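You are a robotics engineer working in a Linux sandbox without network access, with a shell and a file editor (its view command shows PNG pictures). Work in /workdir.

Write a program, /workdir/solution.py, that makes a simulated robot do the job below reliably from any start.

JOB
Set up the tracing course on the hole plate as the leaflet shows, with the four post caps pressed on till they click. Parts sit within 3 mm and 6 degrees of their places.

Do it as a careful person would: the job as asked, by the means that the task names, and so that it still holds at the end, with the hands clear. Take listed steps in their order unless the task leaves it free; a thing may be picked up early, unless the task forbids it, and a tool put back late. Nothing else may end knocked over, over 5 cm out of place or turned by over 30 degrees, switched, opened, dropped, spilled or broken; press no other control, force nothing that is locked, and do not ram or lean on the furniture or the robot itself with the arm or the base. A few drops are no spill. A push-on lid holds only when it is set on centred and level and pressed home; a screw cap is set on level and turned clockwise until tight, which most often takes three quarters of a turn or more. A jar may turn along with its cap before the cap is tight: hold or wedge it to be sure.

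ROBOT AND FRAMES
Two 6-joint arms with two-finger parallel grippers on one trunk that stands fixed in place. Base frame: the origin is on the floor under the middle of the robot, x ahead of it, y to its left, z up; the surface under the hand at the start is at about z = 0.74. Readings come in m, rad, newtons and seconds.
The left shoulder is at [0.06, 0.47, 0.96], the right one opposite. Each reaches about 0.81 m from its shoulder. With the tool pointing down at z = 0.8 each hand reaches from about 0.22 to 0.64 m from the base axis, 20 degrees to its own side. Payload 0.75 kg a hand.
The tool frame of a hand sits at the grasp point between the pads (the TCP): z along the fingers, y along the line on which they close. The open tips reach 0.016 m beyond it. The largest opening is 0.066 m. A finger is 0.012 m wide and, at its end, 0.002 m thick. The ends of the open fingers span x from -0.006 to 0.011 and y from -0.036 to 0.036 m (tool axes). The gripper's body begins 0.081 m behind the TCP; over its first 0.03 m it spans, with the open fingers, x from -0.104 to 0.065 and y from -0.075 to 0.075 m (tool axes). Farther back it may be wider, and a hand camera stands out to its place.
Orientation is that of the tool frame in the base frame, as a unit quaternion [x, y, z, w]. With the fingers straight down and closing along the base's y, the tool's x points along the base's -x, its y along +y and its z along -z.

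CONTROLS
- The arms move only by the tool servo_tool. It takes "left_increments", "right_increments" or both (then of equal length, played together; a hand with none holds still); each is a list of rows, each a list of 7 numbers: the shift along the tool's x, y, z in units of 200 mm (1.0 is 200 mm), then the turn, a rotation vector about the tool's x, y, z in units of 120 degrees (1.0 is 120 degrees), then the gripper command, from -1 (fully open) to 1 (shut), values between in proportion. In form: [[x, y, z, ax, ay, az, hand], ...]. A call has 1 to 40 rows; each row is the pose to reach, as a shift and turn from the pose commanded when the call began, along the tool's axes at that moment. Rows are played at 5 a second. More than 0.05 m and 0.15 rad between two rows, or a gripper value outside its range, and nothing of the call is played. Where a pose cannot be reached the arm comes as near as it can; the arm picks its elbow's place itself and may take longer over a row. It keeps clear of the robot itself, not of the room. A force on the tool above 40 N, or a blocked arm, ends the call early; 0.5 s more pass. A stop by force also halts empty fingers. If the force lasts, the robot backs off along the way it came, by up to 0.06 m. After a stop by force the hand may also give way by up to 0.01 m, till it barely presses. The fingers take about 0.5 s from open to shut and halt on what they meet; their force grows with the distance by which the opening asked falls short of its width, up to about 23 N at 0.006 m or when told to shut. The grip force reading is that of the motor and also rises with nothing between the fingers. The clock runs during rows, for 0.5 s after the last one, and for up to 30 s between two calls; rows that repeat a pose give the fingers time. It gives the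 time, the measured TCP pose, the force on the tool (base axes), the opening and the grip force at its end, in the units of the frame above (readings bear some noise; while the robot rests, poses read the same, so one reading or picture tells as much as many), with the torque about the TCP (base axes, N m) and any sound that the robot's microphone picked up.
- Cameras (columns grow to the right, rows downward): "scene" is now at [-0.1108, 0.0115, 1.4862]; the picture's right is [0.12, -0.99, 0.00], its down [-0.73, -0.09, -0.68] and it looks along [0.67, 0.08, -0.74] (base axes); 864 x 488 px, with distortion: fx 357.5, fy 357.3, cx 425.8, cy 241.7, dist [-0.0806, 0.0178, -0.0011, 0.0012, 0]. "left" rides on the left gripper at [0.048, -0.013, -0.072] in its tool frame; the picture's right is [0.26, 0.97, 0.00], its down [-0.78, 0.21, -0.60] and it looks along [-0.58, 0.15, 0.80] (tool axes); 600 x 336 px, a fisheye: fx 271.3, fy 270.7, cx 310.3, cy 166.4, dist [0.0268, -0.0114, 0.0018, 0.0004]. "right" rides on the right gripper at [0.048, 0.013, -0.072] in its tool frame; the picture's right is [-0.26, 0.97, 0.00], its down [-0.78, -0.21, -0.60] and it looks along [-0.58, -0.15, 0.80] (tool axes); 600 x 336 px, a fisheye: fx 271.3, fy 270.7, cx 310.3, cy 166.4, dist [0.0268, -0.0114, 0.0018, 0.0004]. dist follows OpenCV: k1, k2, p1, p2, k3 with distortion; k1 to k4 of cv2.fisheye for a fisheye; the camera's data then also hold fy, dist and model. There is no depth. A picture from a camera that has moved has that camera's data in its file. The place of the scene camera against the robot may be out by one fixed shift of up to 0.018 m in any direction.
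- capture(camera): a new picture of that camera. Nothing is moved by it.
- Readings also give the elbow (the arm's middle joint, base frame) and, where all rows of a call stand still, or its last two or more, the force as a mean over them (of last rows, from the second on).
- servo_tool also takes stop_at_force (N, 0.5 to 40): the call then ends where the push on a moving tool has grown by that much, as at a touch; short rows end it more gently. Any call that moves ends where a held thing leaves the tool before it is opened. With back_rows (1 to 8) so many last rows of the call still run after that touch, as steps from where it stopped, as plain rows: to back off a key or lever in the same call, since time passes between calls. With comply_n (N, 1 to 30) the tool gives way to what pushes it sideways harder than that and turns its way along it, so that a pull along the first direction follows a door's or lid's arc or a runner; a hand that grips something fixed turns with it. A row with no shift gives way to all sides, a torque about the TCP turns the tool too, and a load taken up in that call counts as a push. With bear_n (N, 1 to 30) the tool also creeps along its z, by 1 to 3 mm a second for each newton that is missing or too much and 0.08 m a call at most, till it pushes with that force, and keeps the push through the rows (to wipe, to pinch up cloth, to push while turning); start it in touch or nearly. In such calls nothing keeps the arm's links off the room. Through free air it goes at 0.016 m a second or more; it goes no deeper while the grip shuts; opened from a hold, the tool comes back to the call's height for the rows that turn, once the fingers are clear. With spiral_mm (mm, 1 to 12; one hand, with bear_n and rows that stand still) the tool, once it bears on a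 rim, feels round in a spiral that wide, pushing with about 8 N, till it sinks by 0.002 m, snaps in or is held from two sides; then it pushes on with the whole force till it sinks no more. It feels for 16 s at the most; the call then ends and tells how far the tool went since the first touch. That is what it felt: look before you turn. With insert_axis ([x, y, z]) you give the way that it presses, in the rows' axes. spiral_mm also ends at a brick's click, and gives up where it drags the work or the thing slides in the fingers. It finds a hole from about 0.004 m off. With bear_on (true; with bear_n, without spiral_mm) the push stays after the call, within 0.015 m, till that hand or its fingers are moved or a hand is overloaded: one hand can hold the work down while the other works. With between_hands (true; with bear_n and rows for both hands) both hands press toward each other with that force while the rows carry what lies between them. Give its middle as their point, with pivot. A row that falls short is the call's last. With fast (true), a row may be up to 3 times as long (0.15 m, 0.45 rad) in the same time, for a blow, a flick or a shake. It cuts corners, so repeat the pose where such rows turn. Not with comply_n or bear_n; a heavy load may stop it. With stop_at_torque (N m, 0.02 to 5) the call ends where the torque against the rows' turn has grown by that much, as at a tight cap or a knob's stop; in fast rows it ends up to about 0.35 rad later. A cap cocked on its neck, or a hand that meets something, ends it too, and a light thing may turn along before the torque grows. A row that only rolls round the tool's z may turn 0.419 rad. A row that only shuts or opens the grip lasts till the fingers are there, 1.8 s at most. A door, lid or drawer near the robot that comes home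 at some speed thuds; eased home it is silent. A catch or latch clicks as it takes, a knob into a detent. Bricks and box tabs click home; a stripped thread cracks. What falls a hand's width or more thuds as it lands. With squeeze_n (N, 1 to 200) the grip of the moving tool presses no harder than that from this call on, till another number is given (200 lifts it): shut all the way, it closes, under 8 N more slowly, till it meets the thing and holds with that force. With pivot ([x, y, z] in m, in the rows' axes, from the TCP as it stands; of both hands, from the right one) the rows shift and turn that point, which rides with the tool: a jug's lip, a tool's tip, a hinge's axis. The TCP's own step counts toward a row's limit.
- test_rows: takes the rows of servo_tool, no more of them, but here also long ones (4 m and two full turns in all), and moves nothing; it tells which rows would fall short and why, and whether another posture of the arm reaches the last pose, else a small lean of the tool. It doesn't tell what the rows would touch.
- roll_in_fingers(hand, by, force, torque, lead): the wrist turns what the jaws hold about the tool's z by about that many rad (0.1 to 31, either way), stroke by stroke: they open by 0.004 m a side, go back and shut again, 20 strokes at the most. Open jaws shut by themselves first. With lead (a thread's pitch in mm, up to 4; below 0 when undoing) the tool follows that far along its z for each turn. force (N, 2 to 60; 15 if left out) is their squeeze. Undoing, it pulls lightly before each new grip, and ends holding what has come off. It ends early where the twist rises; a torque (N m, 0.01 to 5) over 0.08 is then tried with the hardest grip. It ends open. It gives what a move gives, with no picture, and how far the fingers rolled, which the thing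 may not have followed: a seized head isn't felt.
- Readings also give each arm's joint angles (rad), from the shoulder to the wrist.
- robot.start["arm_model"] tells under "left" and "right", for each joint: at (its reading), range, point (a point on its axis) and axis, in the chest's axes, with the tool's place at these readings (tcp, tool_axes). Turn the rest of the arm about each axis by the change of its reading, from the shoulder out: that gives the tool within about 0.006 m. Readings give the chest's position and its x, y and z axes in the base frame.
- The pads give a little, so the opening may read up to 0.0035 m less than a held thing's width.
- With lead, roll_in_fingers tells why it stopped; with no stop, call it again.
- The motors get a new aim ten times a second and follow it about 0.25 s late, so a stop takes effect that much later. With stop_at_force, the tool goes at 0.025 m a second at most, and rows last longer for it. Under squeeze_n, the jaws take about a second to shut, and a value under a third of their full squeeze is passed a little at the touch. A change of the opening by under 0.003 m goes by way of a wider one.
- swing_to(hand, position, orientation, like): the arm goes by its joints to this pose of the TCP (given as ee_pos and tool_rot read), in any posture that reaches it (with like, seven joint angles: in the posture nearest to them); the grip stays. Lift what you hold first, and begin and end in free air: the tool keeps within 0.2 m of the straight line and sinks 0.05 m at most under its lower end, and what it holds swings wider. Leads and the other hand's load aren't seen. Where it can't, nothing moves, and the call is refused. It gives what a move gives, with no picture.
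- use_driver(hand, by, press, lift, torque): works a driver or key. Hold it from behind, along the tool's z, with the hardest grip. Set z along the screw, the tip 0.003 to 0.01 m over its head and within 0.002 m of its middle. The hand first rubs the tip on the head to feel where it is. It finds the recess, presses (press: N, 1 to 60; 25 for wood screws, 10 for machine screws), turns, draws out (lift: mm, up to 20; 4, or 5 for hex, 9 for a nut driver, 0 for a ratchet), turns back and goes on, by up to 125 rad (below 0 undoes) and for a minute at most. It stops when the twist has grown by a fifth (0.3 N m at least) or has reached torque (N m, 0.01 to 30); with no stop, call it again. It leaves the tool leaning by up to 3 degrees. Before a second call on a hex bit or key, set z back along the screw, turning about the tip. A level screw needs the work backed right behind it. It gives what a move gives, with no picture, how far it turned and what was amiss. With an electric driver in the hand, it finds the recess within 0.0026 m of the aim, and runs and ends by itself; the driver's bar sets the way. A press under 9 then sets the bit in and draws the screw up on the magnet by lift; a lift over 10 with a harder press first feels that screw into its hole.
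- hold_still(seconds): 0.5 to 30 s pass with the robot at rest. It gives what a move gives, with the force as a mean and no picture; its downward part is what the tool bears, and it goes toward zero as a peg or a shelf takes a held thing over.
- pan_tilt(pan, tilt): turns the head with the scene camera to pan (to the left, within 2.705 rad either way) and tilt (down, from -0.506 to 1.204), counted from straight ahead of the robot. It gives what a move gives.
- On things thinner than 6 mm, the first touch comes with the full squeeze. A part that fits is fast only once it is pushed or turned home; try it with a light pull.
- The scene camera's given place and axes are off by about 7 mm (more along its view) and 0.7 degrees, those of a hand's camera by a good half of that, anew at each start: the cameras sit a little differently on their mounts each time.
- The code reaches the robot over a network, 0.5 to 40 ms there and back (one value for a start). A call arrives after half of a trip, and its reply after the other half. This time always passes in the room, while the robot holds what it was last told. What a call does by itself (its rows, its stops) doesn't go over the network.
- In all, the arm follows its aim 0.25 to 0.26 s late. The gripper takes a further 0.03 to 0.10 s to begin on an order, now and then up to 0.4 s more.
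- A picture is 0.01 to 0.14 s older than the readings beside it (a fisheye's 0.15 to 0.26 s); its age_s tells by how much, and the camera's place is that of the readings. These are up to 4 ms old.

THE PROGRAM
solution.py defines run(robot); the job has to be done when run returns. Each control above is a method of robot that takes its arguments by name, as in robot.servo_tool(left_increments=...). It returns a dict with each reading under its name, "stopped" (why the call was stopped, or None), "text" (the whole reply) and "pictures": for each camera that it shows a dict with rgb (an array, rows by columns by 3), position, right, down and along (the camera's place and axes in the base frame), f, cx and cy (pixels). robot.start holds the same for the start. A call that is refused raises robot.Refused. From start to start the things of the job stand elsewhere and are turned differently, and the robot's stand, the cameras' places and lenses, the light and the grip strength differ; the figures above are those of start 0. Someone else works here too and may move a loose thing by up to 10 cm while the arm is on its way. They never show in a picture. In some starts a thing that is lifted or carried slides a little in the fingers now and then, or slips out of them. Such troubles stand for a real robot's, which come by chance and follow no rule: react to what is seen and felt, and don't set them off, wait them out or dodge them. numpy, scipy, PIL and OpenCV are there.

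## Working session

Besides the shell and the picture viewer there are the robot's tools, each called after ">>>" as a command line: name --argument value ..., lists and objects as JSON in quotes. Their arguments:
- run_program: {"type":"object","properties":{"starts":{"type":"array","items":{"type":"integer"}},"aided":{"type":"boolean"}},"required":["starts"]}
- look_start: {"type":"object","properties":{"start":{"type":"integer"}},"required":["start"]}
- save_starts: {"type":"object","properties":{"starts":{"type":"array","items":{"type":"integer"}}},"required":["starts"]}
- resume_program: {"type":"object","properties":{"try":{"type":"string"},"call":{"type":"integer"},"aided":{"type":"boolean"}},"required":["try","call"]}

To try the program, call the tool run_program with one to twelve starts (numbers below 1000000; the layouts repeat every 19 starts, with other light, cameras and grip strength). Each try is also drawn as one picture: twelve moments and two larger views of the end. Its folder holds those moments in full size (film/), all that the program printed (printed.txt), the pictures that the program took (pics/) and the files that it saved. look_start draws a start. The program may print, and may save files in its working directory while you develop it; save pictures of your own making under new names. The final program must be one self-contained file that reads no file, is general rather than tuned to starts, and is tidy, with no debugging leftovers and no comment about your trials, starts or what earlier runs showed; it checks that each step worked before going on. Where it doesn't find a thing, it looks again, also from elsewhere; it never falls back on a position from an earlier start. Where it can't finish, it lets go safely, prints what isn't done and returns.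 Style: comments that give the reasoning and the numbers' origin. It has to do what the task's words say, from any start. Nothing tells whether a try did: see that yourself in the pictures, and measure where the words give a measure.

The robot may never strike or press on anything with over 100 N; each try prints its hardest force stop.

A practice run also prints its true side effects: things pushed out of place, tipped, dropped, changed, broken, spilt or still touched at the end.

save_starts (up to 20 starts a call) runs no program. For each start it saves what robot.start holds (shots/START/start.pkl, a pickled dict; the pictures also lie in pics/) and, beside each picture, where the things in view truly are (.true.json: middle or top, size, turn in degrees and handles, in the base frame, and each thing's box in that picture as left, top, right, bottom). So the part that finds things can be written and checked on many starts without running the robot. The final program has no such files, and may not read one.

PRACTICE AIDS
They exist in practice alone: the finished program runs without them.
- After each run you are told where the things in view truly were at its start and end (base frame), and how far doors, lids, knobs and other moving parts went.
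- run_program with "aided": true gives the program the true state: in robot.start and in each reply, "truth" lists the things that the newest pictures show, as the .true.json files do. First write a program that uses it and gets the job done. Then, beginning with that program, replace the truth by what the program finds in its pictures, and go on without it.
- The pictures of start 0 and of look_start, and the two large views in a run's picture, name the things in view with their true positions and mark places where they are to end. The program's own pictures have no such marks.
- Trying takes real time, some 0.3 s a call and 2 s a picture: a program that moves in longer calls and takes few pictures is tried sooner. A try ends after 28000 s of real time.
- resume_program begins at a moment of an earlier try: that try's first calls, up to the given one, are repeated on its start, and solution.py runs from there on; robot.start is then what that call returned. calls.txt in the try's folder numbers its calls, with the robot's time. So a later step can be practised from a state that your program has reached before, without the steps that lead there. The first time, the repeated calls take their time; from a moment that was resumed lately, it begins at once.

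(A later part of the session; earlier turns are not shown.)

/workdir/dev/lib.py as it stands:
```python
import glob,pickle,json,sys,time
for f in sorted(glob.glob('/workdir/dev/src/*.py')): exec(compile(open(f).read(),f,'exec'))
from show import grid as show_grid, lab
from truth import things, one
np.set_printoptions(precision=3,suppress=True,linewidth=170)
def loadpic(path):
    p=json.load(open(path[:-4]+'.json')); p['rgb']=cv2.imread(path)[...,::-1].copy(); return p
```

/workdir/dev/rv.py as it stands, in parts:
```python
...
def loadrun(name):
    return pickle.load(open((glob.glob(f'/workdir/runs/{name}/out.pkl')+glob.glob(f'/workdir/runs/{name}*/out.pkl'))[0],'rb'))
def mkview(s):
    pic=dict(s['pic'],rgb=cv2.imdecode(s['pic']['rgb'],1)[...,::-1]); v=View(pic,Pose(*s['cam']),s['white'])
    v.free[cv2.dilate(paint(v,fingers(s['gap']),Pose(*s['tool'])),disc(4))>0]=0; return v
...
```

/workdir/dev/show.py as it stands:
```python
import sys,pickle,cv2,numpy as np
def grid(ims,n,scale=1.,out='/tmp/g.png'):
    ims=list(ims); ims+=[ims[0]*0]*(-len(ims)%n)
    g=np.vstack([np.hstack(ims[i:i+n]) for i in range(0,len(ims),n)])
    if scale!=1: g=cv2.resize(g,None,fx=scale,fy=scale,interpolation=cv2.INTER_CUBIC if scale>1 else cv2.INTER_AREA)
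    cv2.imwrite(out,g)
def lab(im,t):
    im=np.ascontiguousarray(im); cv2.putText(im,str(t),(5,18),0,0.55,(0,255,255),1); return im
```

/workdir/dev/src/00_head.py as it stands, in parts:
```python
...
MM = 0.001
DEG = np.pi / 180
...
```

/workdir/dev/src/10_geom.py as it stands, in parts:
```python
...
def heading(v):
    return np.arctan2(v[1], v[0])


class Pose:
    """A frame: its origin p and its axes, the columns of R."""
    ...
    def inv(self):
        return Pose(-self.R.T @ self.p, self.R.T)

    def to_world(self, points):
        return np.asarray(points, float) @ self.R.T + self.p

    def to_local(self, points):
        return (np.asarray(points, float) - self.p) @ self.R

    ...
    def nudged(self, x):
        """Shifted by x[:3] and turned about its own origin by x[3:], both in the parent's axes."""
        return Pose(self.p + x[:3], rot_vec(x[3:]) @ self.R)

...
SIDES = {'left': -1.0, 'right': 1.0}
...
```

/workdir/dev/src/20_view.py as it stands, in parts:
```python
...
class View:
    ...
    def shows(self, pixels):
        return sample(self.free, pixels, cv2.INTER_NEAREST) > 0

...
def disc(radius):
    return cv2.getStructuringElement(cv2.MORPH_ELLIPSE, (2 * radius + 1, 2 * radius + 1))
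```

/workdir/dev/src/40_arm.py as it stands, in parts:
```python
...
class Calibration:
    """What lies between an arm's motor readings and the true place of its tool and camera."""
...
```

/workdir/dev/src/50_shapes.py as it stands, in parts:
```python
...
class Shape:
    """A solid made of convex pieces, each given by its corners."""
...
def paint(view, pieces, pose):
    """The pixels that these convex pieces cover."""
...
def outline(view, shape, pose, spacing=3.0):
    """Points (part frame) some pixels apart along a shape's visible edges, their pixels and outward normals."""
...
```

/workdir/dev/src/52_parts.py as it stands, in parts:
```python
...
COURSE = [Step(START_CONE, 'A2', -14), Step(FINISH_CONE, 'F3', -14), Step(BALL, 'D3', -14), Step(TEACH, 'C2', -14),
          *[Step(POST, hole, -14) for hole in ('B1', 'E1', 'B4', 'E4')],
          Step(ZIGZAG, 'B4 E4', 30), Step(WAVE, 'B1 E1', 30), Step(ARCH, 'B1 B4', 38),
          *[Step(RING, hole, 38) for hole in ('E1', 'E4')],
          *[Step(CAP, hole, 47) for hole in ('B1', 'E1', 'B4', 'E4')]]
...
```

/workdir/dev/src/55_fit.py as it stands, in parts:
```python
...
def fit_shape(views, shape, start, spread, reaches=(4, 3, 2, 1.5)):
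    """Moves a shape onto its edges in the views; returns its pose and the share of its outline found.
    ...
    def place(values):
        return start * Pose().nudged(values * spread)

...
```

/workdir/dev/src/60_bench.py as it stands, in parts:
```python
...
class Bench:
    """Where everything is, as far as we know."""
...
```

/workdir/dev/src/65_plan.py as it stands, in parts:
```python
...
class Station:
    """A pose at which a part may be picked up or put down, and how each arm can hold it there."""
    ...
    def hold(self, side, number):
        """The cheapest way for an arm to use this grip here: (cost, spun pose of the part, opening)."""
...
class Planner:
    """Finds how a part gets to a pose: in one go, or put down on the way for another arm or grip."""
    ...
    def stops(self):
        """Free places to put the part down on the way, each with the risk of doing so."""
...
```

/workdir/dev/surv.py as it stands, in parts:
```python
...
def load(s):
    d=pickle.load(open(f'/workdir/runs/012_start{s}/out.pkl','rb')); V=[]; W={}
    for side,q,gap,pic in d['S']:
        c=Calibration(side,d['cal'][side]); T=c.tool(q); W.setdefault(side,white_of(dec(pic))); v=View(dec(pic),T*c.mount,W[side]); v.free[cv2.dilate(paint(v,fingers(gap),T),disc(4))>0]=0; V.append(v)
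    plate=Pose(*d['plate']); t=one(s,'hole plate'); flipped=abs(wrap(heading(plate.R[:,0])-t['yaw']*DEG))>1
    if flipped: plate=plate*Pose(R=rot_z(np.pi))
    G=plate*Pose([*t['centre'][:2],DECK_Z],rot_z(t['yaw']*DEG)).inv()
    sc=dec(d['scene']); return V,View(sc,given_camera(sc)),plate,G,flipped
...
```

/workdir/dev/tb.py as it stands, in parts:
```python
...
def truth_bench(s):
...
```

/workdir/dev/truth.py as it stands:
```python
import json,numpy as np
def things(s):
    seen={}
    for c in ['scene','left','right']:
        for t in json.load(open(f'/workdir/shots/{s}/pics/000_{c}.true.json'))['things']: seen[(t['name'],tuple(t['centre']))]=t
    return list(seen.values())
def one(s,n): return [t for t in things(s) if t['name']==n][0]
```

```bash
cd /workdir/dev; python3 -c "
import pickle,numpy as np,itertools
np.set_printoptions(precision=2,suppress=True,linewidth=220)
out=pickle.load(open('/workdir/runs/019_start0/exp.pkl','rb'))
for tag,g in itertools.groupby(out,key=lambda r:r[0]):
    g=list(g); e=np.array([r[2]-r[1] for r in g]); print(tag,'%.1fs'%g[-1][3],'sd',(e[2:]-e[:-2]).std(0)/1.41,'e2',e[:8,2],'e4',e[:6,4])
"
```

```text
(5, 5, 'plain') 0.9s sd [0.01 0.08 0.41 0.09 0.32 0.16] e2 [1.03 1.04 1.42 1.12 0.68 1.19 1.11 0.35] e4 [-0.33 -0.49 -0.74 -0.11  0.04 -0.24]
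(5, 5, 'fast') 0.7s sd [0.01 0.03 0.42 0.05 0.37 0.13] e2 [0.42 0.51 0.54 0.84 0.83 0.36 1.64 1.42] e4 [ 0.16 -0.04 -0.02  0.01 -0.01  0.31]
(5, 5, 'comply') 0.8s sd [0.01 0.03 0.23 0.09 0.29 0.19] e2 [0.24 0.24 0.83 0.84 0.83 0.74 0.74 1.  ] e4 [ 0.36  0.4  -0.23 -0.21  0.02  0.16]
(5, 5, 'force') 0.7s sd [0.01 0.03 0.25 0.11 0.25 0.1 ] e2 [1.13 1.02 0.73 0.71 0.64 1.12 0.63 0.43] e4 [-0.34 -0.11  0.18 -0.13  0.31 -0.24]
(5, 5, 'swing') 0.8s sd [0.01 0.03 0.23 0.09 0.28 0.15] e2 [ 0.43  0.74  0.13  0.31  0.21 -0.07 -0.    0.63] e4 [ 0.37 -0.22  0.68  0.41  0.44  0.7 ]
(0, 1, 'plain') 0.8s sd [0.1  0.07 0.59 0.12 0.42 0.04] e2 [ 0.43  0.85  0.71  0.68 -0.7   0.05  0.85  1.  ] e4 [ 0.42 -0.22  0.    0.16  0.96  0.08]
(0, 1, 'fast') 0.8s sd [0.13 0.03 0.49 0.09 0.43 0.03] e2 [0.33 0.4  0.42 0.33 0.93 0.96 0.62 0.13] e4 [ 0.4   0.26  0.28  0.41 -0.4  -0.41]
(0, 1, 'comply') 0.7s sd [0.03 0.01 0.19 0.01 0.25 0.01] e2 [ 0.34 -0.08 -0.15 -0.16  0.33  0.33  0.14  0.14] e4 [ 0.32  0.68  0.68  0.39 -0.1   0.02]
(0, 1, 'force') 0.9s sd [0.12 0.08 0.73 0.16 0.51 0.05] e2 [ 0.13 -0.39 -0.38  1.34  0.26 -0.14 -0.76  0.28] e4 [-0.03  0.45  0.58 -0.72  0.4   0.6 ]
(0, 1, 'swing') 0.8s sd [0.08 0.03 0.39 0.13 0.42 0.05] e2 [-0.08  0.59  0.61  0.72  1.32  0.62  0.56  0.23] e4 [ 0.8  -0.02 -0.12 -0.23 -0.63  0.2 ]
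(1, 1.5, 'plain') 0.7s sd [0.01 0.2  0.52 0.08 0.45 0.01] e2 [ 0.27  0.27  0.6  -0.25  0.01 -0.    0.85  1.33] e4 [0.39 0.06 0.4  0.97 0.46 0.58]
(1, 1.5, 'fast') 0.8s sd [0.01 0.22 0.55 0.04 0.48 0.05] e2 [ 0.16  0.11 -0.24 -0.16  0.53  1.02  2.2   1.38] e4 [-0.1   0.17  0.57  0.56 -0.13 -0.22]
(1, 1.5, 'comply') 0.7s sd [0.01 0.1  0.22 0.05 0.35 0.01] e2 [1.41 1.4  1.52 1.14 1.38 1.37 1.15 1.24] e4 [-0.65 -0.39 -0.52 -0.1  -0.75 -0.51]
(1, 1.5, 'force') 1.1s sd [0.01 0.19 0.64 0.09 0.37 0.01] e2 [1.79 1.4  0.54 0.94 2.04 1.02 1.25 0.93] e4 [-0.64 -0.51 -0.01 -0.53 -0.73 -0.11]
(1, 1.5, 'swing') 0.8s sd [0.01 0.1  0.21 0.07 0.24 0.01] e2 [0.73 0.53 0.98 0.72 0.82 0.61 0.61 0.53] e4 [ 0.18  0.37 -0.42  0.17 -0.21  0.07]
(4, 0.3, 'plain') 0.9s sd [0.01 0.03 0.31 0.01 0.2  0.01] e2 [0.96 0.92 0.95 0.05 0.15 0.15 0.15 0.15] e4 [-0.32  0.06 -0.26  0.6   0.26  0.56]
(4, 0.3, 'fast') 0.7s sd [0.   0.01 0.15 0.01 0.14 0.01] e2 [0.52 0.52 0.56 0.53 0.57 0.32 0.6  0.54] e4 [-0.05  0.26 -0.1   0.28 -0.09  0.47]
(4, 0.3, 'comply') 0.7s sd [0.01 0.01 0.01 0.02 0.   0.01] e2 [0.84 0.84 0.83 0.83 0.83 0.83 0.83 0.83] e4 [-0.24  0.06 -0.23  0.07 -0.23  0.07]
(4, 0.3, 'force') 0.8s sd [0.01 0.02 0.22 0.01 0.14 0.01] e2 [0.84 0.84 1.1  0.83 0.82 0.44 0.62 0.25] e4 [-0.24  0.06 -0.4   0.26 -0.03  0.42]
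(4, 0.3, 'swing') 0.7s sd [0.01 0.01 0.08 0.01 0.04 0.01] e2 [0.84 0.27 0.55 0.5  0.53 0.53 0.55 0.53] e4 [-0.14  0.48 -0.15  0.38 -0.06  0.24]
```

```bash
cd /workdir/dev; cat src/70_search.py; sed -n '/^def plate_in/,$p' src/30_plate.py; cat t_plan.py tb.py
```

```text
# ---------------------------------------------------------------- finding things

def best_views(views, kind, pose, count):
    """The views that show a part at this pose best: whole and from near."""
    points = pose.to_world(kind.skin[::max(1, len(kind.skin) // 12)])
    merit = np.array([np.mean(view.shows(view.project(points))) ** 2 / np.linalg.norm(pose.p - view.pose.p)
                      for view in views])
    return [views[k] for k in np.argsort(-merit)[:count] if merit[k] > max(0.45 * merit.max(), 1.6)]


def score_grid(views, kind, pose, reach, step):
    """Level shifts within reach and a part's likeness at each, as a mean over the views.

    The views disagree by a millimetre or two, so each counts with its best score one step around.
    """
    count = int(round(reach / step))
    shifts = level_grid(*[(-count * step, (count + 0.5) * step)] * 2, 0, step)
    total, weight = 0, 0.02 if len(views) == 1 else 0.05
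    for view in views:
        score, seen = (x.reshape(shifts.shape[:2]) for x in likeness(view, kind, pose, shifts.reshape(-1, 3)))
        total = total + seen * (0.7 * cv2.dilate(score, np.ones((3, 3))) + 0.3 * score)
        weight = weight + seen
    return shifts.reshape(-1, 3), (np.zeros(shifts.shape[:2]) + total / weight).ravel()


def play(kind, pose):
    """How far a resting part may be from a first guess: shifts and turns along its own axes."""
    if kind.family == 'contour':        # it may lie askew across the board's blocks
        return np.array([6 * MM, 6 * MM, 4 * MM, 1 * DEG, 2 * DEG, 6 * DEG])
    if abs(pose.R[2, 2]) > 0.9:
        return np.array([4 * MM, 4 * MM, 1.2 * MM, 0, 0, 0])
    vertical = np.abs(pose.R[2])
    return np.r_[(4 - 2.8 * vertical) * MM, (1 + 9 * vertical[:2]) * DEG, 0]


def refine(views, kind, pose, spread=None):
    """A part's pose fitted to the views, and its likeness there."""
    views = best_views(views, kind, pose, 3)
    if not views:
        return pose, 0.0
    reaches = (7, 5, 3, 2, 1.5) if kind.family == 'contour' else (3, 2, 1.5)
    pose = fit_shape(views, shape_at(kind, pose), pose, play(kind, pose) if spread is None else spread, reaches)[0]
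    return pose, score_grid(views, kind, pose, 0.6 * MM, 0.6 * MM)[1].max()


def resting_poses(kind, point, level, toppled):
    """The ways in which a part may stand or, if toppled, lie on a level with its middle over a point."""
    x, y = point[:2]
    if kind.family == 'contour':
        lift = 4 * MM if level == DECK_Z else 0     # halfway between the board and its 8 mm blocks
        return [] if toppled else [Pose([x, y, level + lift], rot_z(yaw)) for yaw in np.arange(0, 180, 7.5) * DEG]
    if not toppled:
        sunk = [PEG] if kind.pegged and level == DECK_Z else []
        return [Pose([x, y, level - depth]) for depth in sunk + [0]]
    axes = [rot_z(yaw) @ rot_y(np.pi / 2) for yaw in np.arange(0, 360, 15) * DEG]
    poses = [Pose(np.array([x, y, level + kind.width / 2]) - kind.middle * R[:, 2], R) for R in axes]
    return poses + ([Pose([x, y, level + kind.height], rot_y(np.pi))] if kind is CAP else [])


class Survey:
    """What a set of views shows of a stretch of the table."""

    STEP = 2.5 * MM

    def __init__(self, views, x_range, y_range):
        self.views, self.ranges = views, (x_range, y_range)
        self.projections = {}

    def blobs(self, colour, z, smallest, agreement=0.45):
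        """Patches of the level z that have a colour in most views, as their points; smallest is an area."""
        grid = level_grid(*self.ranges, z, self.STEP)
        if z not in self.projections:
            pixels = [view.project(grid).astype(np.float32) for view in self.views]
            weights = [view.shows(at) / np.sum((grid - view.pose.p) ** 2, axis=2) for view, at in zip(self.views, pixels)]
            self.projections[z] = pixels, np.float32(weights / (np.sum(weights, axis=0) + 1))
        share = sum(sample(view.patches(colour), at) * weight for view, at, weight in zip(self.views, *self.projections[z]))
        # The closing bridges the wire that crosses a contour's bar.
        mask = cv2.morphologyEx(np.uint8(share > agreement), cv2.MORPH_CLOSE, disc(1))
        count, labels, stats, _ = cv2.connectedComponentsWithStats(mask)
        return [grid[labels == k] for k in range(1, count) if stats[k, 4] * self.STEP ** 2 > smallest]

    def boards(self):
        found = []
        for points in self.blobs('wood', DECK_Z, 0.3 * BOARD_SIZE.prod(), 0.65):
            middle, size, angle = cv2.minAreaRect(np.float32(points[:, :2]))
            yaw = (angle + 90 * (size[1] > size[0]) + 90) % 180 - 90
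            pose = Pose([*middle, DECK_Z], rot_z(yaw * DEG))
            near = [view for view in self.views if np.linalg.norm(view.pose.p - pose.p) < 0.42]
            spread = np.array([8 * MM, 8 * MM, 0, 0, 0, 3 * DEG])
            found.append(fit_shape(near, BOARD, pose, spread, (10, 8, 6, 4, 2))[0])
        return found

    def front_edge(self, limit):
        """x of the table's front edge: the last long straight edge before limit; limit if there is none."""
        grid = level_grid((self.ranges[0][0], limit), (-0.45, 0.3), TABLE_Z, self.STEP)
        steps = np.full(grid.shape[:2], np.nan)
        for view in sorted(self.views, key=lambda view: -view.pose.p[0]):
            pixels = view.project(grid)
            grey = np.where(view.shows(pixels), np.log(sample(view.grey, pixels) + 10), np.nan)
            change = np.abs(np.roll(grey, 2, axis=0) - np.roll(grey, -2, axis=0))
            steps[2:-2] = np.where(np.isnan(change), steps, change)[2:-2]
        edges = np.nonzero(np.mean(np.nan_to_num(steps) > 0.12, axis=1) > 0.4)[0]
        return grid[edges[-1], 0, 0] if len(edges) else limit

    def leads(self, kind, decks):
        """Places worth a closer look for this kind, as (point, level, reach, credit for being usual)."""
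        leads, is_bar = [], kind.family == 'contour'
        for level, z in ((TABLE_Z, 0.745 if is_bar else 0.752), (DECK_Z, 0.771)):
            for points in self.blobs(kind.colour, z, (25 * MM if is_bar else 10 * MM) ** 2):
                middle, size, _ = cv2.minAreaRect(np.float32(points[:, :2]))
                middle = np.array([*middle, z]) if is_bar else points.mean(axis=0)
                if (0.05 < max(size) < 0.18 if is_bar else max(size) < 0.085) and (
                        on_deck(decks, middle, 0.01) if level == DECK_Z else not on_deck(decks, middle, -0.005)):
                    # A bar may be partly hidden, and a tall part's patch trails away from the camera.
                    slack = (0.142 - min(max(size), 0.142)) / 2 if is_bar else 0.3 * max(max(size) - 0.02, 0)
                    leads.append((middle, level, 0.008 + slack, 0.0))
        # Steel has no colour that gives it away, so its places on the boards are looked at in any case.
        homes = {POST: [(81, y, 0) for y in (-75, -25, 25, 75)], RING: [(-88, y, 0) for y in (-35, 35)]}.get(kind, [])
        return leads + [(board.to_world(np.array(home) * MM), DECK_Z, 0.008 if kind is POST else 0.02, 0.08)
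                        for board, _ in decks[1:] for home in homes]

    def find(self, kind, decks, known, wanted, doubts=()):
        """Up to wanted parts of this kind apart from the known ones; doubts are points of past mistakes."""
        found, leads = [], self.leads(kind, decks)
        for toppled in (False, True):
            guesses = []
            for point, level, reach, credit in leads:
                poses = resting_poses(kind, point, level, toppled)[:1 if credit else None]
                views = best_views(self.views, kind, poses[0], 3) if poses and not (credit and toppled) else []
                for pose in poses if views else []:
                    shifts, scores = score_grid(views, kind, pose, reach, max(2 * MM, reach / 12))
                    guesses.append((scores.max() + credit, credit, pose.shifted(shifts[scores.argmax()])))
            for _, credit, pose in sorted(guesses, key=lambda guess: -guess[0])[:3 * wanted + 3]:
                pose, score = refine(self.views, kind, pose)
                part = Part(kind, pose)
                found.append((score + credit - 0.1 * sum(np.linalg.norm(part.middle - at) < 0.02 for at in doubts), part))
            chosen = []
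            for score, part in sorted(found, key=lambda entry: -entry[0]):
                others = known + [other for _, other in chosen]
                if score > FOUND and all(other.kind.shape.distance(other.pose.to_local([part.middle]))[0] > 3 * MM for other in others):
                    chosen.append((score, part))
            self.last = sorted(found, key=lambda entry: -entry[0])
            if len(chosen) >= wanted and chosen[wanted - 1][0] > SURE:
                break
        return [part for _, part in chosen[:wanted]]


FOUND, SURE = 0.48, 0.62
def plate_in(view, plate, reach):
    """The plate where a hand's picture shows it; None if it is not within reach of plate.

    Two holes just where they are expected are proof enough; else at least four must be matched.
    """
    found, pixels = hole_middles(view, view.pose, plate)
    for _ in range(2):
        if len(found) >= 2:
            seen = plate_through(view, plate, found, pixels, 3 * MM, 1 * DEG)
            found, pixels = hole_middles(view, view.pose, seen)
    if len(found) >= 2:
        seen = plate_through(view, plate, found, pixels, 3 * MM, 1 * DEG)
        if np.median(np.linalg.norm(view.on_level(pixels, DECK_Z) - seen.to_world(HOLE_POINTS[found]), axis=1)) < 0.8 * MM:
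            return seen
    match = match_holes(view, plate, reach)
    if match is None:
        return None
    for _ in range(2):
        plate = plate_through(view, plate, match[0], match[1], reach, 10 * DEG)
    return plate


def plate_close_up(view, plate):
    """The plate as this very picture has it, from however few holes; play in the gears allows a little."""
    camera = view.pose
    for _ in range(2):
        found, pixels = hole_middles(view, camera, plate)
        if len(found):
            camera = camera_from_points(view, view.pose, plate.to_world(HOLE_POINTS[found]), pixels, 1.2 * MM, 0.2 * DEG)
    return view.pose * camera.inv() * plate
from tb import *
cals={s:Calibration(s) for s in SIDES}
def desc(legs):
    if legs is None: return 'NONE'
    return '>'.join('%s%d'%(l.side[0].upper(),round(np.arctan2(l.grip.R[0,2],-l.grip.R[2,2])/DEG)) for l in legs)+'(%.1f)'%(sum(l.cost-LEG_COST for l in legs))
for s in map(int,sys.argv[1:]):
    b=truth_bench(s); free=list(b.parts); out=[]; t0=time.time()
    for st in COURSE:
        c=[p for p in free if p.kind is st.kind]
        if not c: out.append('?'); continue
        p=min(c,key=lambda p:np.linalg.norm(p.pose.p-b.plate.p)); t1=time.time(); legs=Planner(b,cals,p).route(b.place(st)); free.remove(p); p.pose=b.place(st)
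        out.append(st.kind.name[:2]+':'+desc(legs)+('[%.0fs]'%(time.time()-t1) if time.time()-t1>5 else ''))
    print(s,'%.0fs'%(time.time()-t0),' '.join(out),flush=True)
from lib import *
KINDS={k.name:k for k in (START_CONE,FINISH_CONE,BALL,TEACH,ZIGZAG,WAVE,ARCH)}; KINDS.update({'course post':POST,'spacer ring':RING,'post cap':CAP})
def truth_bench(s):
    T=things(s); p=one(s,'hole plate'); plate=Pose([*p['centre'][:2],DECK_Z],rot_z(p['yaw']*DEG))
    posts=[t for t in T if t['name']=='course post']; B=Pose([*np.mean([t['centre'][:2] for t in posts],0),DECK_Z],rot_z((posts[0]['yaw']+90)*DEG))*Pose([-0.081,0,0])
    t=one(s,'arch contour'); A=Pose([*t['centre'][:2],DECK_Z],rot_z((t['yaw']+90)*DEG))*Pose([-0.034,0,0])
    if s==5: A=Pose([0.475,0.268,DECK_Z],rot_z(4*DEG))
    b=Bench(plate); b.boards=[A,B]; b.front=B.p[0]-0.125-0.08
    for t in T:
        k=KINDS.get(t['name'])
        if k is None or k is CAP: continue
        if t['tilt']>20:
            R=rot_z(LY.get(s,t['yaw'])*DEG)@rot_y(np.pi/2); pose=Pose(np.array(t['centre'])-R[:,2]*k.height/2,R); pose.p[2]=TABLE_Z+0.01
        else: pose=Pose([*t['centre'][:2],t['foot_top_z'][0]+(0.002 if s==5 and k is WAVE else 0)],rot_z(t['yaw']*DEG))
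        b.parts.append(Part(k,pose))
    b.parts+=[Part(CAP,B*Pose([-0.08,y,0])) for y in (-.075,-.025,.025,.075)]
    b.complete(); return b
LY={1:183,16:181,4:183,7:-88,18:117}
def lying():
    from surv import load
    for s,k in ((1,BALL),(16,BALL),(4,FINISH_CONE),(7,FINISH_CONE),(18,START_CONE)):
        V,sc,plate,G,fl=load(s); S=Survey([V[k] for k in (0,3,8,11)]+V[16:28],(0.22,0.74),(-0.66,0.5)); B=S.boards(); decks=[(plate,PLATE_SIZE)]+[(b,BOARD_SIZE) for b in B]
        P=S.find(k,decks,[],1); print(s,[(p.middle,heading(p.pose.R[:,2])/DEG,p.pose.R[2,2]) for p in P],one(s,k.name))
if __name__=='__main__': lying()
```

```bash
cd /workdir/dev; cat src/50_shapes.py; sed -n '/^def hole_middles/,/^def match_holes/p' src/30_plate.py | head -8;  sed -n '/^def plate_through/,/^def plate_in/p' src/30_plate.py
```

```text
# ---------------------------------------------------------------- shapes

class Shape:
    """A solid made of convex pieces, each given by its corners."""

    def __init__(self, pieces):
        self.pieces = pieces
        self.hulls = [ConvexHull(piece) for piece in pieces]
        faces = [np.unique(hull.equations.round(6), axis=0) for hull in self.hulls]
        self.faces = np.concatenate(faces)
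        self.first_faces = np.cumsum([0] + [len(some) for some in faces[:-1]])

    def skin(self, spacing):
        """Points about this far apart along all edges."""
        points = [np.concatenate(self.pieces)]
        for hull in self.hulls:
            ends = hull.points[np.concatenate([hull.simplices[:, pair] for pair in ([0, 1], [1, 2], [0, 2])])]
            shares = np.linspace(0, 1, int(2 * np.ptp(hull.points, axis=0).max() / spacing) + 2)[:, None, None]
            points.append((ends[:, 0] * (1 - shares) + ends[:, 1] * shares).reshape(-1, 3))
        points = np.concatenate(points)
        return points[np.unique(np.round(points / spacing), axis=0, return_index=True)[1]]

    def distance(self, points):
        """A lower bound of each point's distance from the solid; negative inside."""
        heights = points @ self.faces[:, :3].T + self.faces[:, 3]
        return np.maximum.reduceat(heights, self.first_faces, axis=1).min(axis=1)

    def hides(self, points, eye):
        """Whether the solid stands between each point and the eye."""
        here = points @ self.faces[:, :3].T + self.faces[:, 3] + 0.08 * MM
        rise = (eye - points) @ self.faces[:, :3].T + 1e-12
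        enters = np.maximum.reduceat(np.where(rise < 0, -here / rise, 0), self.first_faces, axis=1)
        leaves = np.minimum.reduceat(np.where(rise > 0, -here / rise, 1), self.first_faces, axis=1)
        return (np.maximum(enters, 0) < leaves).any(axis=1)


def lathe(*profiles, count=24):
    """Convex pieces of a round part, each from a profile of (radius, height) pairs in mm."""
    angles = np.linspace(0, 2 * np.pi, count, endpoint=False)
    return [np.concatenate([np.c_[r * np.cos(angles), r * np.sin(angles), np.full(count, z)] for r, z in profile]) * MM
            for profile in profiles]


def ball_profile(radius, height, count=9):
    return [(radius * np.sin(a), height - radius * np.cos(a)) for a in np.linspace(0.2, np.pi - 0.2, count)]


def slab(length, width, bottom, top, corner):
    """A box with rounded upright edges, in mm."""
    rim = [(sx * (length / 2 - corner + corner * np.cos(a)), sy * (width / 2 - corner + corner * np.sin(a)))
           for sx in (-1, 1) for sy in (-1, 1) for a in np.linspace(0, np.pi / 2, 4)]
    return np.array([(x, y, z) for x, y in rim for z in (bottom, top)]) * MM


def sections(*levels):
    """The corners of a convex piece given by rectangles (x range, y range, z) in mm."""
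    return np.array([(a, b, z) for x, y, z in levels for a in x for b in y]) * MM


# The hand in the tool's frame, from pictures that the other hand took of it.
FINGER = [sections(((0.3, 7.7), (0, 1.5), 15.4), ((-15, 14.5), (2.8, 19.5), -22)),
          sections(((-15, 18), (3, 25), -21), ((-19, 23), (3.5, 32), -29), ((-27, 28), (5, 31), -52),
                   ((-19, 19), (7, 30), -75))]
HAND_BODY = [sections(((-24, 24), (-78, 78), -73), ((-24, 24), (-78, 78), -102)),                   # rail
             sections(((20, 60), (-26, 26), -66), ((20, 65), (-26, 26), -94)),                      # camera
             sections(((-104, -85), (-27, 27), -91), ((-111, -36), (-27, 27), -114), ((-95, -36), (-27, 27), -137)),
             sections(((-40, 30), (-28, 28), -86), ((-40, 30), (-28, 28), -230))]                   # wrist


def fingers(gap):
    return [(piece + [0, gap / 2, 0]) * [1, sign, 1] for piece in FINGER for sign in (-1, 1)]


def paint(view, pieces, pose):
    """The pixels that these convex pieces cover."""
    mask = np.zeros(view.grey.shape, np.uint8)
    for piece in pieces:
        corners = pose.to_world(piece)
        if view.pose.to_local(corners)[:, 2].max() > 0:
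            hull = cv2.convexHull(np.clip(view.project(corners), -2000, 2000).astype(np.float32))
            cv2.fillConvexPoly(mask, np.round(hull * 16).astype(np.int32), 1, shift=4)
    return mask


def outline(view, shape, pose, spacing=3.0):
    """Points (part frame) some pixels apart along a shape's visible edges, their pixels and outward normals."""
    eye = pose.to_local(view.pose.p)
    points, tangents = [], []
    for piece in shape.pieces:
        along = unit(piece.mean(axis=0) - eye)
        across = unit(np.cross(along, [0.3, 0.5, 0.81]))
        ahead = (piece - eye) @ np.c_[across, np.cross(along, across), along]
        flat = (ahead[:, :2] / np.maximum(ahead[:, 2:], 1e-3) * view.focal[0]).astype(np.float32)
        ring = cv2.convexHull(flat, returnPoints=False).ravel()
        ring = np.r_[ring, ring[0]]
        marks = np.r_[0, np.cumsum(np.linalg.norm(np.diff(flat[ring], axis=0), axis=1))]
        at = np.arange(spacing / 2, min(marks[-1], 3000), spacing)
        edge = np.searchsorted(marks, at) - 1
        share = ((at - marks[edge]) / (marks[edge + 1] - marks[edge]))[:, None]
        first, second = piece[ring[edge]], piece[ring[edge + 1]]
        points.append(first * (1 - share) + second * share)
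        tangents.append(unit(second - first))
    points, tangents = np.concatenate(points), np.concatenate(tangents)
    visible = ~shape.hides(points, eye)
    points, tangents = points[visible], tangents[visible]
    pixels = view.project(pose.to_world(points))
    run = unit(view.project(pose.to_world(points + 0.1 * MM * tangents)) - pixels)
    return points, pixels, np.c_[run[:, 1], -run[:, 0]]
def hole_middles(view, camera, plate):
    """Indices of the holes that show as whole rings near their expected places, and their pixels."""
    angles = np.linspace(0, 2 * np.pi, 24, endpoint=False)
    spokes = np.c_[np.cos(angles), np.sin(angles), 0 * angles]
    radii = np.linspace(2 * MM, 8 * MM, 31)
    circle = np.c_[spokes[:, :2], np.ones(len(spokes))]
    pixels = view.project(plate.to_world(HOLE_POINTS[:, None, None] + spokes[:, None] * radii[:, None]), camera)
    greys = sample(view.grey, pixels, cv2.INTER_CUBIC)
def plate_through(view, plate, holes, pixels, shift, turn):
    """The plate, lying level, that has these holes on these pixels; shift and turn say how far it may be from plate."""
    model = plate.to_world(HOLE_POINTS[holes])
    gaps = (view.on_level(pixels, DECK_Z) - model)[:, :2]
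    middle = model.mean(axis=0)
    swirl = np.cross(UP, model - middle)[:, :2]
    noise = (0.3 * MM) ** 2
    angle = np.sum(swirl * gaps) / (np.sum(swirl ** 2) + noise / turn ** 2)
    move = np.r_[gaps.sum(axis=0) / (len(gaps) + noise / shift ** 2), 0]
    return Pose(middle + move, rot_z(angle)) * Pose(-middle) * plate


def plate_in(view, plate, reach):
```

```bash
cd /workdir/runs; python3 - <<'EOF'
import re,glob,numpy as np
for f in sorted(glob.glob('01[34]*/log.txt')):
    cur=None; out=[]; n=0
    for l in open(f):
        if l.startswith('t='): cur=' '.join(l.split()[1:3]); k=0; n+=1
        if 'thread' in l: k=99
        m=re.search(r'inhand \[([^\]]*)\] \[([^\]]*)\]',l)
        if m and k<2:
            p=np.array(m.group(1).split(),float); r=np.array(m.group(2).split(),float)
            if abs(p[2])>1.3 or abs(p[0])>1.6 or np.abs(r).max()>4: out.append(f'{cur}#{k}{p.tolist()}{r[1]}')
            k+=1
    print(f[:12],n,out)
EOF
cd /workdir/dev; sed -n '/^t=167/,/^t=631/p' ../runs/014_start10/log.txt | grep -E "zigzag|inhand" | cut -c1-200
```

```text
013_start3/l 14 []
014_start0/l 19 ['gauge ball#0[-2.6, 0.2, 0.1]2.7', 'post at#0[-0.3, 0.1, -1.9]0.7', 'arch contour#0[-1.0, 0.6, -2.1]2.6', 'cap at#0[2.7, 0.0, -0.6]-11.3', 'cap at#1[3.3, -0.2, -0.9]-12.7', 'cap at#0[2.9, -0.4, 0.6]-0.0']
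014_start1/l 20 ['finish cone#1[-0.8, -0.2, -2.0]0.8', 'zigzag contour#0[0.0, -0.0, -3.4]0.4', 'arch contour#0[-0.8, -0.1, -6.0]5.9', 'cap at#1[2.3, 0.2, 1.7]-14.5', 'cap at#0[1.9, 0.2, -1.1]-7.4']
014_start10/ 19 ['wave contour#0[-0.7, 0.8, -1.7]-4.2']
014_start18/ 6 []
014_start2/l 10 ['post at#0[-0.0, 0.4, -1.5]-0.6', 'post at#0[-2.3, 0.5, -5.3]4.9', 'post at#1[-0.2, 0.0, -2.5]0.1']
014_start4/l 20 ['arch contour#0[-1.4, -0.5, 1.8]1.1', 'ring at#0[-0.9, -0.0, 0.1]5.6']
t=167 zigzag contour at B4-E4 left tilt 40 pad [-30.    0.    7.5] cost 2.2 from [494. 284. 769.] to [460. -52. 792.] q [   4.   45.   84.   41.   69. -129.] [ 66.  67.  35. -41.  70.  85.] open [36. 
    arch c [546, 264, 769]; wave c [597, 244, 769]; cap [402, -299, 761]; cap [403, -349, 760]; cap [400, -198, 760]; cap [401, -248, 760]; ring [442, 341, 762]; ring [420, 275, 761]; zigzag [502, 298
t=553 zigzag contour at B4-E4 left tilt 45 pad [-10.    0.    7.5] cost 2.9 from [502. 298. 766.] to [460. -50. 792.] q [   3.   46.   85.   47.   69. -131.] [ 66.  68.  35. -46.  69.  87.] open [36. 
    #101 inhand [-1.5  0.4  0.6] [-0.2  0.6  0.3] 0.56 gap 21.3
    #102 inhand [ 0.8  0.2 -0.4] [-0.3 -0.3 -0.4] 0.56 gap 21.3
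    #103 inhand [-0.   0.2 -0. ] [ 0.3 -0.2  0. ] 0.53 gap 21.3
```

```bash
cd /workdir/dev; (python3 t_plan.py 0 1 2 3 4 5 6 7 8 9 > /tmp/p1.txt &  python3 t_plan.py 10 11 12 13 14 15 16 17 18 > /tmp/p2.txt; wait); cat /tmp/p1.txt /tmp/p2.txt | python3 -c "
import sys,re
for l in sys.stdin:
    w=l.split(); print(w[0],w[1],' '.join(x for x in w[2:] if 'NONE' in x or ('(' in x and float(re.search(r'\(([\d.]+)',x).group(1))>1.2)))
"; python3 -c "
from tb import *
for s in range(19):
    b=truth_bench(s); print(s,(b.plate.p[:2]*1000).round().astype(int).tolist(),round(heading(b.plate.R[:,0])/DEG),end='; ')
"
```

```text
0 21s po:R40(2.2) ca:R-20(3.0)
1 17s ga:R-110>R48(4.4)[6s] wa:L10>R15(2.2) ri:R45(2.1)
2 22s st:R35(1.9) po:R-45(3.3) zi:L40(2.2)[6s] ca:R25(1.7) ca:R-50(5.8)
3 9s zi:L30(1.6) ca:R-10(1.8)
4 13s fi:R-90>L48(3.8) ca:R48(2.8)
5 23s po:R-45(3.4) ar:NONE[14s]
6 9s 
7 63s fi:R60>R48(3.5) zi:L30(1.6)[6s] wa:NONE[33s] ri:L45(1.4) ca:R-30(3.8)
8 26s ga:R50(1.7) po:R-40(3.0) wa:L50(2.8) ca:R20(1.7)
9 28s zi:L35(1.6) ca:R25(1.8) ca:R10>L45(2.3)[10s]
10 16s st:R50(1.6) zi:L40(2.2)
11 46s wa:L5>R-30(2.8)[17s] ri:L45(1.8) ca:R30(1.5) ca:R-30(1.6)
12 19s wa:L-25>R5(2.7)[9s] ri:L-30(2.1) ca:R30(1.6)
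13 17s zi:L40(2.0) ri:R45(1.3) ca:R-40(2.2)
14 17s 
15 19s st:R48(1.5) po:R40(2.5) wa:L45(2.4) ca:R-20(3.0)
16 60s ga:R-90>L48(3.9)[5s] zi:L5>R10(1.3)[10s] ar:NONE[26s] ca:R-30(2.1) ca:R20(1.3)
17 32s zi:L5>R15(1.7)[20s] ri:R45(1.3) ca:R-45(3.4)
18 27s st:R70>R48(4.2)[6s] zi:L25(1.5) ca:R-30(2.7)
0 [464, 18] 0; 1 [437, -61] -7; 2 [481, 5] -98; 3 [399, -55] 165; 4 [464, -9] -10; 5 [488, 10] -178; 6 [393, -107] 97; 7 [572, -53] 105; 8 [505, -9] 88; 9 [491, 20] -92; 10 [455, 8] -173; 11 [529, 2] 72; 12 [438, 7] 31; 13 [448, -79] -87; 14 [442, -54] 72; 15 [491, 0] 1; 16 [506, -70] -152; 17 [490, -56] -97; 18 [499, -45] 145; 
```

```bash
cd /workdir/dev; cat > t_why.py <<'EOF'
from tb import *
import collections
cals={s:Calibration(s) for s in SIDES}
def why(s,idx,shift=None):
    b=truth_bench(s); free=list(b.parts)
    if shift is not None: b.plate=b.plate.nudged(np.r_[shift[0],shift[1],0,0,0,shift[2]*DEG])
    for st in COURSE[:idx+1]:
        p=min([p for p in free if p.kind is st.kind],key=lambda p:np.linalg.norm(p.pose.p-b.plate.p)); free.remove(p)
        if st is not COURSE[idx]: p.pose=b.place(st)
    pl=Planner(b,cals,p)
    for name,pose in (('src',p.pose),('dst',b.place(st))):
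        S=Station(pl,pose); out=collections.defaultdict(list)
        for side in SIDES:
            for n,(c,g) in enumerate(pl.grips):
                h=S.hold(side,n)[0]
                if h<np.inf: out[side].append(round(np.arctan2(g.R[0,2],-g.R[2,2])/DEG))
        print(s,st.name,name,(pose.p*1000).round(),round(heading(pose.R[:,0])/DEG),{k:sorted(set(v)) for k,v in out.items()})
    print('  stops',len(pl.stops()))
if __name__=='__main__':
    why(5,10); why(16,10); why(7,9)
EOF
python3 t_why.py
```

```text
5 arch contour at B1-B4 src [432. 169. 762.] 3 {'left': [-30, -25, -20, -15, -10, -5, 0, 5, 10, 15]}
5 arch contour at B1-B4 dst [548.  12. 800.] -88 {'left': [40]}
  stops 14
16 arch contour at B1-B4 src [507. 217. 770.] -103 {'left': [-30, -25, -20, -15, -10, -5, 0, 5, 10, 15, 20, 25, 30, 35, 40, 45, 50]}
16 arch contour at B1-B4 dst [559. -42. 800.] -62 {}
  stops 23Traceback (most recent call last):
  File "/workdir/dev/t_why.py", line 20, in <module>
    why(5,10); why(16,10); why(7,9)
                           ~~~^^^^^
  File "/workdir/dev/t_why.py", line 8, in why
    p=min([p for p in free if p.kind is st.kind],key=lambda p:np.linalg.norm(p.pose.p-b.plate.p)); free.remove(p)
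ValueError: min() iterable argument is empty
```

```bash
cd /workdir/dev; cat > t_asm.py <<'EOF'
from rv import *
import re
def assembly(steps,wires=True):
    b=Bench(Pose()); P=[]
    for st in steps:
        pcs=st.kind.seated_shape.pieces
        P+=[b.place(st).to_world(p) for p in pcs]
    return Shape(P)
def cases(name):
    cur=None; done=[]; out=[]
    for l in open(f'/workdir/runs/{name}/log.txt'):
        m=re.match(r't=\d+ (.*?) (left|right) tilt (-?\d+)',l)
        if m:
            cur=next((s for s in COURSE if s.name==m.group(1)),None); tilt=m.group(3); first=True
        if 'MISHAP' in l: cur=None
        m=re.search(r'#(\d+) seat (\[.*\]) holes (\d+)',l)
        if m and cur and first: out.append([cur,tilt,int(m.group(1)),int(m.group(3)),list(done),None]); first=False
        if cur and out and 'press' in l and out[-1][0] is cur and out[-1][5] is None: out[-1][5]=np.array(re.search(r'got \[([^\]]*)\]',l).group(1).split(),float)
        if 'check' in l and cur and cur not in done: done.append(cur)
    return out
if __name__=='__main__':
  ims=[]
  for name in sys.argv[1:]:
    d=loadrun(name)
    for st,tilt,n,holes,done,got in cases(name):
        if st.kind.pegged: continue
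        s=d['shots'][n]; v=mkview(s); seat=Pose(*s['seat']); plate=seat*Bench(Pose()).place(st).inv()
        v.free[cv2.dilate(paint(v,st.kind.shape.pieces,Pose(*s['fits'][0][1])),disc(2))>0]=0
        t0=time.time(); A=assembly([x for x in done if x is not st]); loc=Bench(Pose()).place(st); A=Shape([loc.to_local(p) for p in A.pieces])
        r,f=fit_shape([v],A,seat,np.array([1.2*MM,1.2*MM,0.8*MM,0.2*DEG,0.2*DEG,0.3*DEG]),(5,3,2,1.5))
        print(name[4:],st.name[:6],st.holes,tilt,n,'holes',holes,'asm',((seat.inv()*r).p/MM).round(1),'%.2f'%f,'felt',got,'%.1fs'%(time.time()-t0))
        im=np.ascontiguousarray(cv2.resize(np.clip(v.rgb[...,::-1]*1.1,0,255).astype(np.uint8),None,fx=2,fy=2,interpolation=cv2.INTER_CUBIC))
        px=outline(v,A,r,4)[1]
        for p in px[v.shows(px)]: cv2.circle(im,tuple((p*2+0.5).round().astype(int).tolist()),1,(255,0,255),-1)
        cv2.imwrite(f'/tmp/asm_{name[4:]}_{n}.png',lab(im[:400,340:860],f'{name} {n}'))
EOF
python3 t_asm.py 014_start0 014_start1 014_start4 014_start10 2>&1 | cut -c1-150
```

```text
start0 zigzag ['B4', 'E4'] 5 77 holes 3 asm [-0.1 -0.2  0.3] 0.80 felt [-0.5 -0.2  1.2] 0.4s
start0 wave c ['B1', 'E1'] 40 83 holes 4 asm [-0.3 -0.6  0.3] 0.74 felt None 0.9s
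start0 wave c ['B1', 'E1'] 30 117 holes 5 asm [-0.  -0.5  0.6] 0.70 felt [-0.3  2.1  0.8] 0.6s
start0 arch c ['B1', 'B4'] 10 127 holes 4 asm [-0.6  0.8 -0.2] 0.08 felt [-1.   0.5  1.7] 1.5s
start0 ring a ['E1'] 15 137 holes 2 asm [-0.   0.1 -0.1] 0.20 felt [-0.2 -0.7  3.7] 3.2s
start0 ring a ['E4'] 10 142 holes 4 asm [ 0.4 -0.3 -1. ] 0.25 felt [-0.7  0.1 -0.4] 2.0s
start0 cap at ['E1'] 15 147 holes 2 asm [-1.   0.1 -0.2] 0.24 felt [-2.4 -1.7  0.4] 3.5s
start0 cap at ['E1'] 15 170 holes 1 asm [-0.5 -0.  -0.1] 0.18 felt [-60.5 -22.5   1. ] 2.6s
start0 cap at ['E1'] 15 209 holes 2 asm [ 0.2  0.1 -0.5] 0.18 felt [2.9 2.2 4.6] 2.4s
start1 zigzag ['B4', 'E4'] 10 83 holes 3 asm [ 0.  -0.1  0.1] 0.81 felt [-0.1  0.3  0.3] 0.2s
start1 wave c ['B1', 'E1'] 15 109 holes 1 asm [-0.1 -0.1  0.2] 0.62 felt [-0.4 -1.2  0.2] 0.6s
start1 arch c ['B1', 'B4'] 10 117 holes 5 asm [-0.1  0.5  0.3] 0.08 felt [-0.  -0.6  0.9] 2.3s
start1 ring a ['E4'] 20 123 holes 4 asm [ 0.3 -0.7  0.6] 0.24 felt [ 2.3 -2.3  0.2] 2.8s
start1 ring a ['E1'] 10 148 holes 2 asm [ 0.1 -0.3 -0.6] 0.27 felt [-0.4 -0.7 -0.1] 4.4s
start1 cap at ['E4'] 20 153 holes 4 asm [-0.4 -0.3 -0. ] 0.13 felt [-0.6 -1.6  0.6] 1.8s
start1 cap at ['B4'] -10 158 holes 1 asm [-0.7  0.6 -0. ] 0.05 felt [-0.   1.1  0.8] 1.4s
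start1 cap at ['B4'] 15 179 holes 3 asm [0.1 0.3 0.3] 0.13 felt None 0.9s
start1 cap at ['B4'] -10 202 holes 0 asm [-0.2  1.  -0.1] 0.06 felt [-0.1 -0.6  5.7] 2.3s
start4 zigzag ['B4', 'E4'] 5 84 holes 3 asm [ 0.  -0.2 -0.2] 0.71 felt [0.7 2.3 3.4] 0.2s
start4 wave c ['B1', 'E1'] 30 90 holes 5 asm [ 0.4  0.2 -0.1] 0.46 felt None 0.3s
start4 wave c ['B1', 'E1'] 30 123 holes 4 asm [ 0.5  0.4 -0.2] 0.48 felt [-0.8  1.3  0.1] 0.3s
start4 arch c ['B1', 'B4'] 10 130 holes 5 asm [-0.9  0.5 -0.1] 0.08 felt [-0.8 -0.5 -0.2] 1.5s
start4 ring a ['E4'] -20 136 holes 5 asm [-0.1  0.1  0.1] 0.07 felt [-0.7  0.6  4.1] 2.0s
start4 ring a ['E1'] 10 146 holes 2 asm [0.2 0.  0.1] 0.25 felt [ 0.  -0.3  3.1] 2.0s
start4 cap at ['E4'] 50 177 holes 0 asm [ 0.7 -0.4 -0. ] 0.20 felt None 3.1s
start4 cap at ['E4'] 50 224 holes 0 asm [ 0.4 -0.5  0.2] 0.19 felt None 4.4s
start10 zigzag ['B4', 'E4'] 45 102 holes 4 asm [ 0.4 -0.1  0.3] 0.16 felt [-0.3  0.8  0.2] 0.2s
start10 wave c ['B1', 'E1'] 5 110 holes 2 asm [ 0.1 -0.8 -0.3] 0.09 felt [-1.3  1.9 -0.7] 0.3s
start10 arch c ['B1', 'B4'] 20 116 holes 3 asm [-0.2 -0.  -0.2] 0.69 felt [-0.5 -0.7 -0.5] 1.0s
start10 ring a ['E4'] -50 124 holes 4 asm [-0.9 -0.4 -0.3] 0.57 felt [ 0.2 -1.4  2.7] 1.9s
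start10 ring a ['E1'] 5 129 holes 2 asm [-0.1  0.4 -0.4] 0.10 felt [ 0.3 -0.2  0.6] 3.0s
start10 cap at ['B4'] 15 134 holes 3 asm [0.7 0.1 0.5] 0.14 felt [ 3.1 -0.1  3.5] 1.0s
start10 cap at ['B1'] 10 144 holes 2 asm [0.2 0.1 0.3] 0.11 felt [ 0.2 -0.7  0.4] 2.1s
start10 cap at ['E4'] 10 149 holes 4 asm [-0.7  0.1  0.1] 0.17 felt [ 0.9 -0.4  0.7] 2.3s
start10 cap at ['E1'] 15 154 holes 6 asm [ 0.4 -0.3  0.4] 0.17 felt [ 0.9 -0.4  1.2] 2.0s
```

```bash
cd /workdir/dev; python3 - <<'EOF'
s=open('t_asm.py').read()
s=s.replace("plate=seat*Bench(Pose()).place(st).inv()","pl=Pose(*[e for e in d['events'] if e['n']<=n][-1]['plate']); seat=Pose(seat.p,Bench(pl).place(st).R)")
open('t_asm.py','w').write(s)
EOF
python3 t_asm.py 014_start0 014_start1 014_start4 014_start10 2>&1 | cut -c1-150 | grep -v -E "zigzag|wave|170|209|202"; python3 -c "
from lib import *
show_grid([cv2.imread('/tmp/asm_%s.png'%k) for k in ('start4_177','start0_147','start1_158')],3)"
```

```text
start0 arch c ['B1', 'B4'] 10 127 holes 4 asm [ 0.3 -0.2  0.2] 0.60 felt [-1.   0.5  1.7] 1.4s
start0 ring a ['E1'] 15 137 holes 2 asm [-0.   0.1 -0.1] 0.56 felt [-0.2 -0.7  3.7] 3.5s
start0 ring a ['E4'] 10 142 holes 4 asm [-0.5 -0.4 -0.1] 0.66 felt [-0.7  0.1 -0.4] 2.1s
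start0 cap at ['E1'] 15 147 holes 2 asm [-1.2 -0.7  1.1] 0.56 felt [-2.4 -1.7  0.4] 5.2s
start1 arch c ['B1', 'B4'] 10 117 holes 5 asm [0.4 0.  0.3] 0.53 felt [-0.  -0.6  0.9] 1.8s
start1 ring a ['E4'] 20 123 holes 4 asm [ 0.1  0.3 -0.2] 0.62 felt [ 2.3 -2.3  0.2] 2.4s
start1 ring a ['E1'] 10 148 holes 2 asm [-0.8 -0.4  0.8] 0.60 felt [-0.4 -0.7 -0.1] 2.9s
start1 cap at ['E4'] 20 153 holes 4 asm [ 0.2 -0.5  0.1] 0.54 felt [-0.6 -1.6  0.6] 2.9s
start1 cap at ['B4'] -10 158 holes 1 asm [-0.7 -0.2 -0.6] 0.48 felt [-0.   1.1  0.8] 2.7s
start1 cap at ['B4'] 15 179 holes 3 asm [ 0.4 -1.  -0.2] 0.39 felt None 1.4s
start4 arch c ['B1', 'B4'] 10 130 holes 5 asm [ 0.2 -0.1 -0.2] 0.57 felt [-0.8 -0.5 -0.2] 1.0s
start4 ring a ['E4'] -20 136 holes 5 asm [-0.3  0.8  0. ] 0.51 felt [-0.7  0.6  4.1] 3.4s
start4 ring a ['E1'] 10 146 holes 2 asm [-0.7  0.7 -0.2] 0.60 felt [ 0.  -0.3  3.1] 3.1s
start4 cap at ['E4'] 50 177 holes 0 asm [-1.3  2.3 -1. ] 0.43 felt None 5.2s
start4 cap at ['E4'] 50 224 holes 0 asm [-1.3  1.9  0.2] 0.46 felt None 3.8s
start10 arch c ['B1', 'B4'] 20 116 holes 3 asm [-0.2 -0.  -0.2] 0.68 felt [-0.5 -0.7 -0.5] 1.1s
start10 ring a ['E4'] -50 124 holes 4 asm [-0.9 -0.4 -0.3] 0.58 felt [ 0.2 -1.4  2.7] 1.6s
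start10 ring a ['E1'] 5 129 holes 2 asm [-0.7 -0.5  0.3] 0.61 felt [ 0.3 -0.2  0.6] 1.7s
start10 cap at ['B4'] 15 134 holes 3 asm [-0.8 -1.3 -1.2] 0.57 felt [ 3.1 -0.1  3.5] 3.2s
start10 cap at ['B1'] 10 144 holes 2 asm [ 0.   0.  -0.4] 0.52 felt [ 0.2 -0.7  0.4] 2.1s
start10 cap at ['E4'] 10 149 holes 4 asm [ 0.1 -0.  -0.4] 0.70 felt [ 0.9 -0.4  0.7] 2.2s
start10 cap at ['E1'] 15 154 holes 6 asm [-0.3 -0.   0.7] 0.66 felt [ 0.9 -0.4  1.2] 1.5s
```

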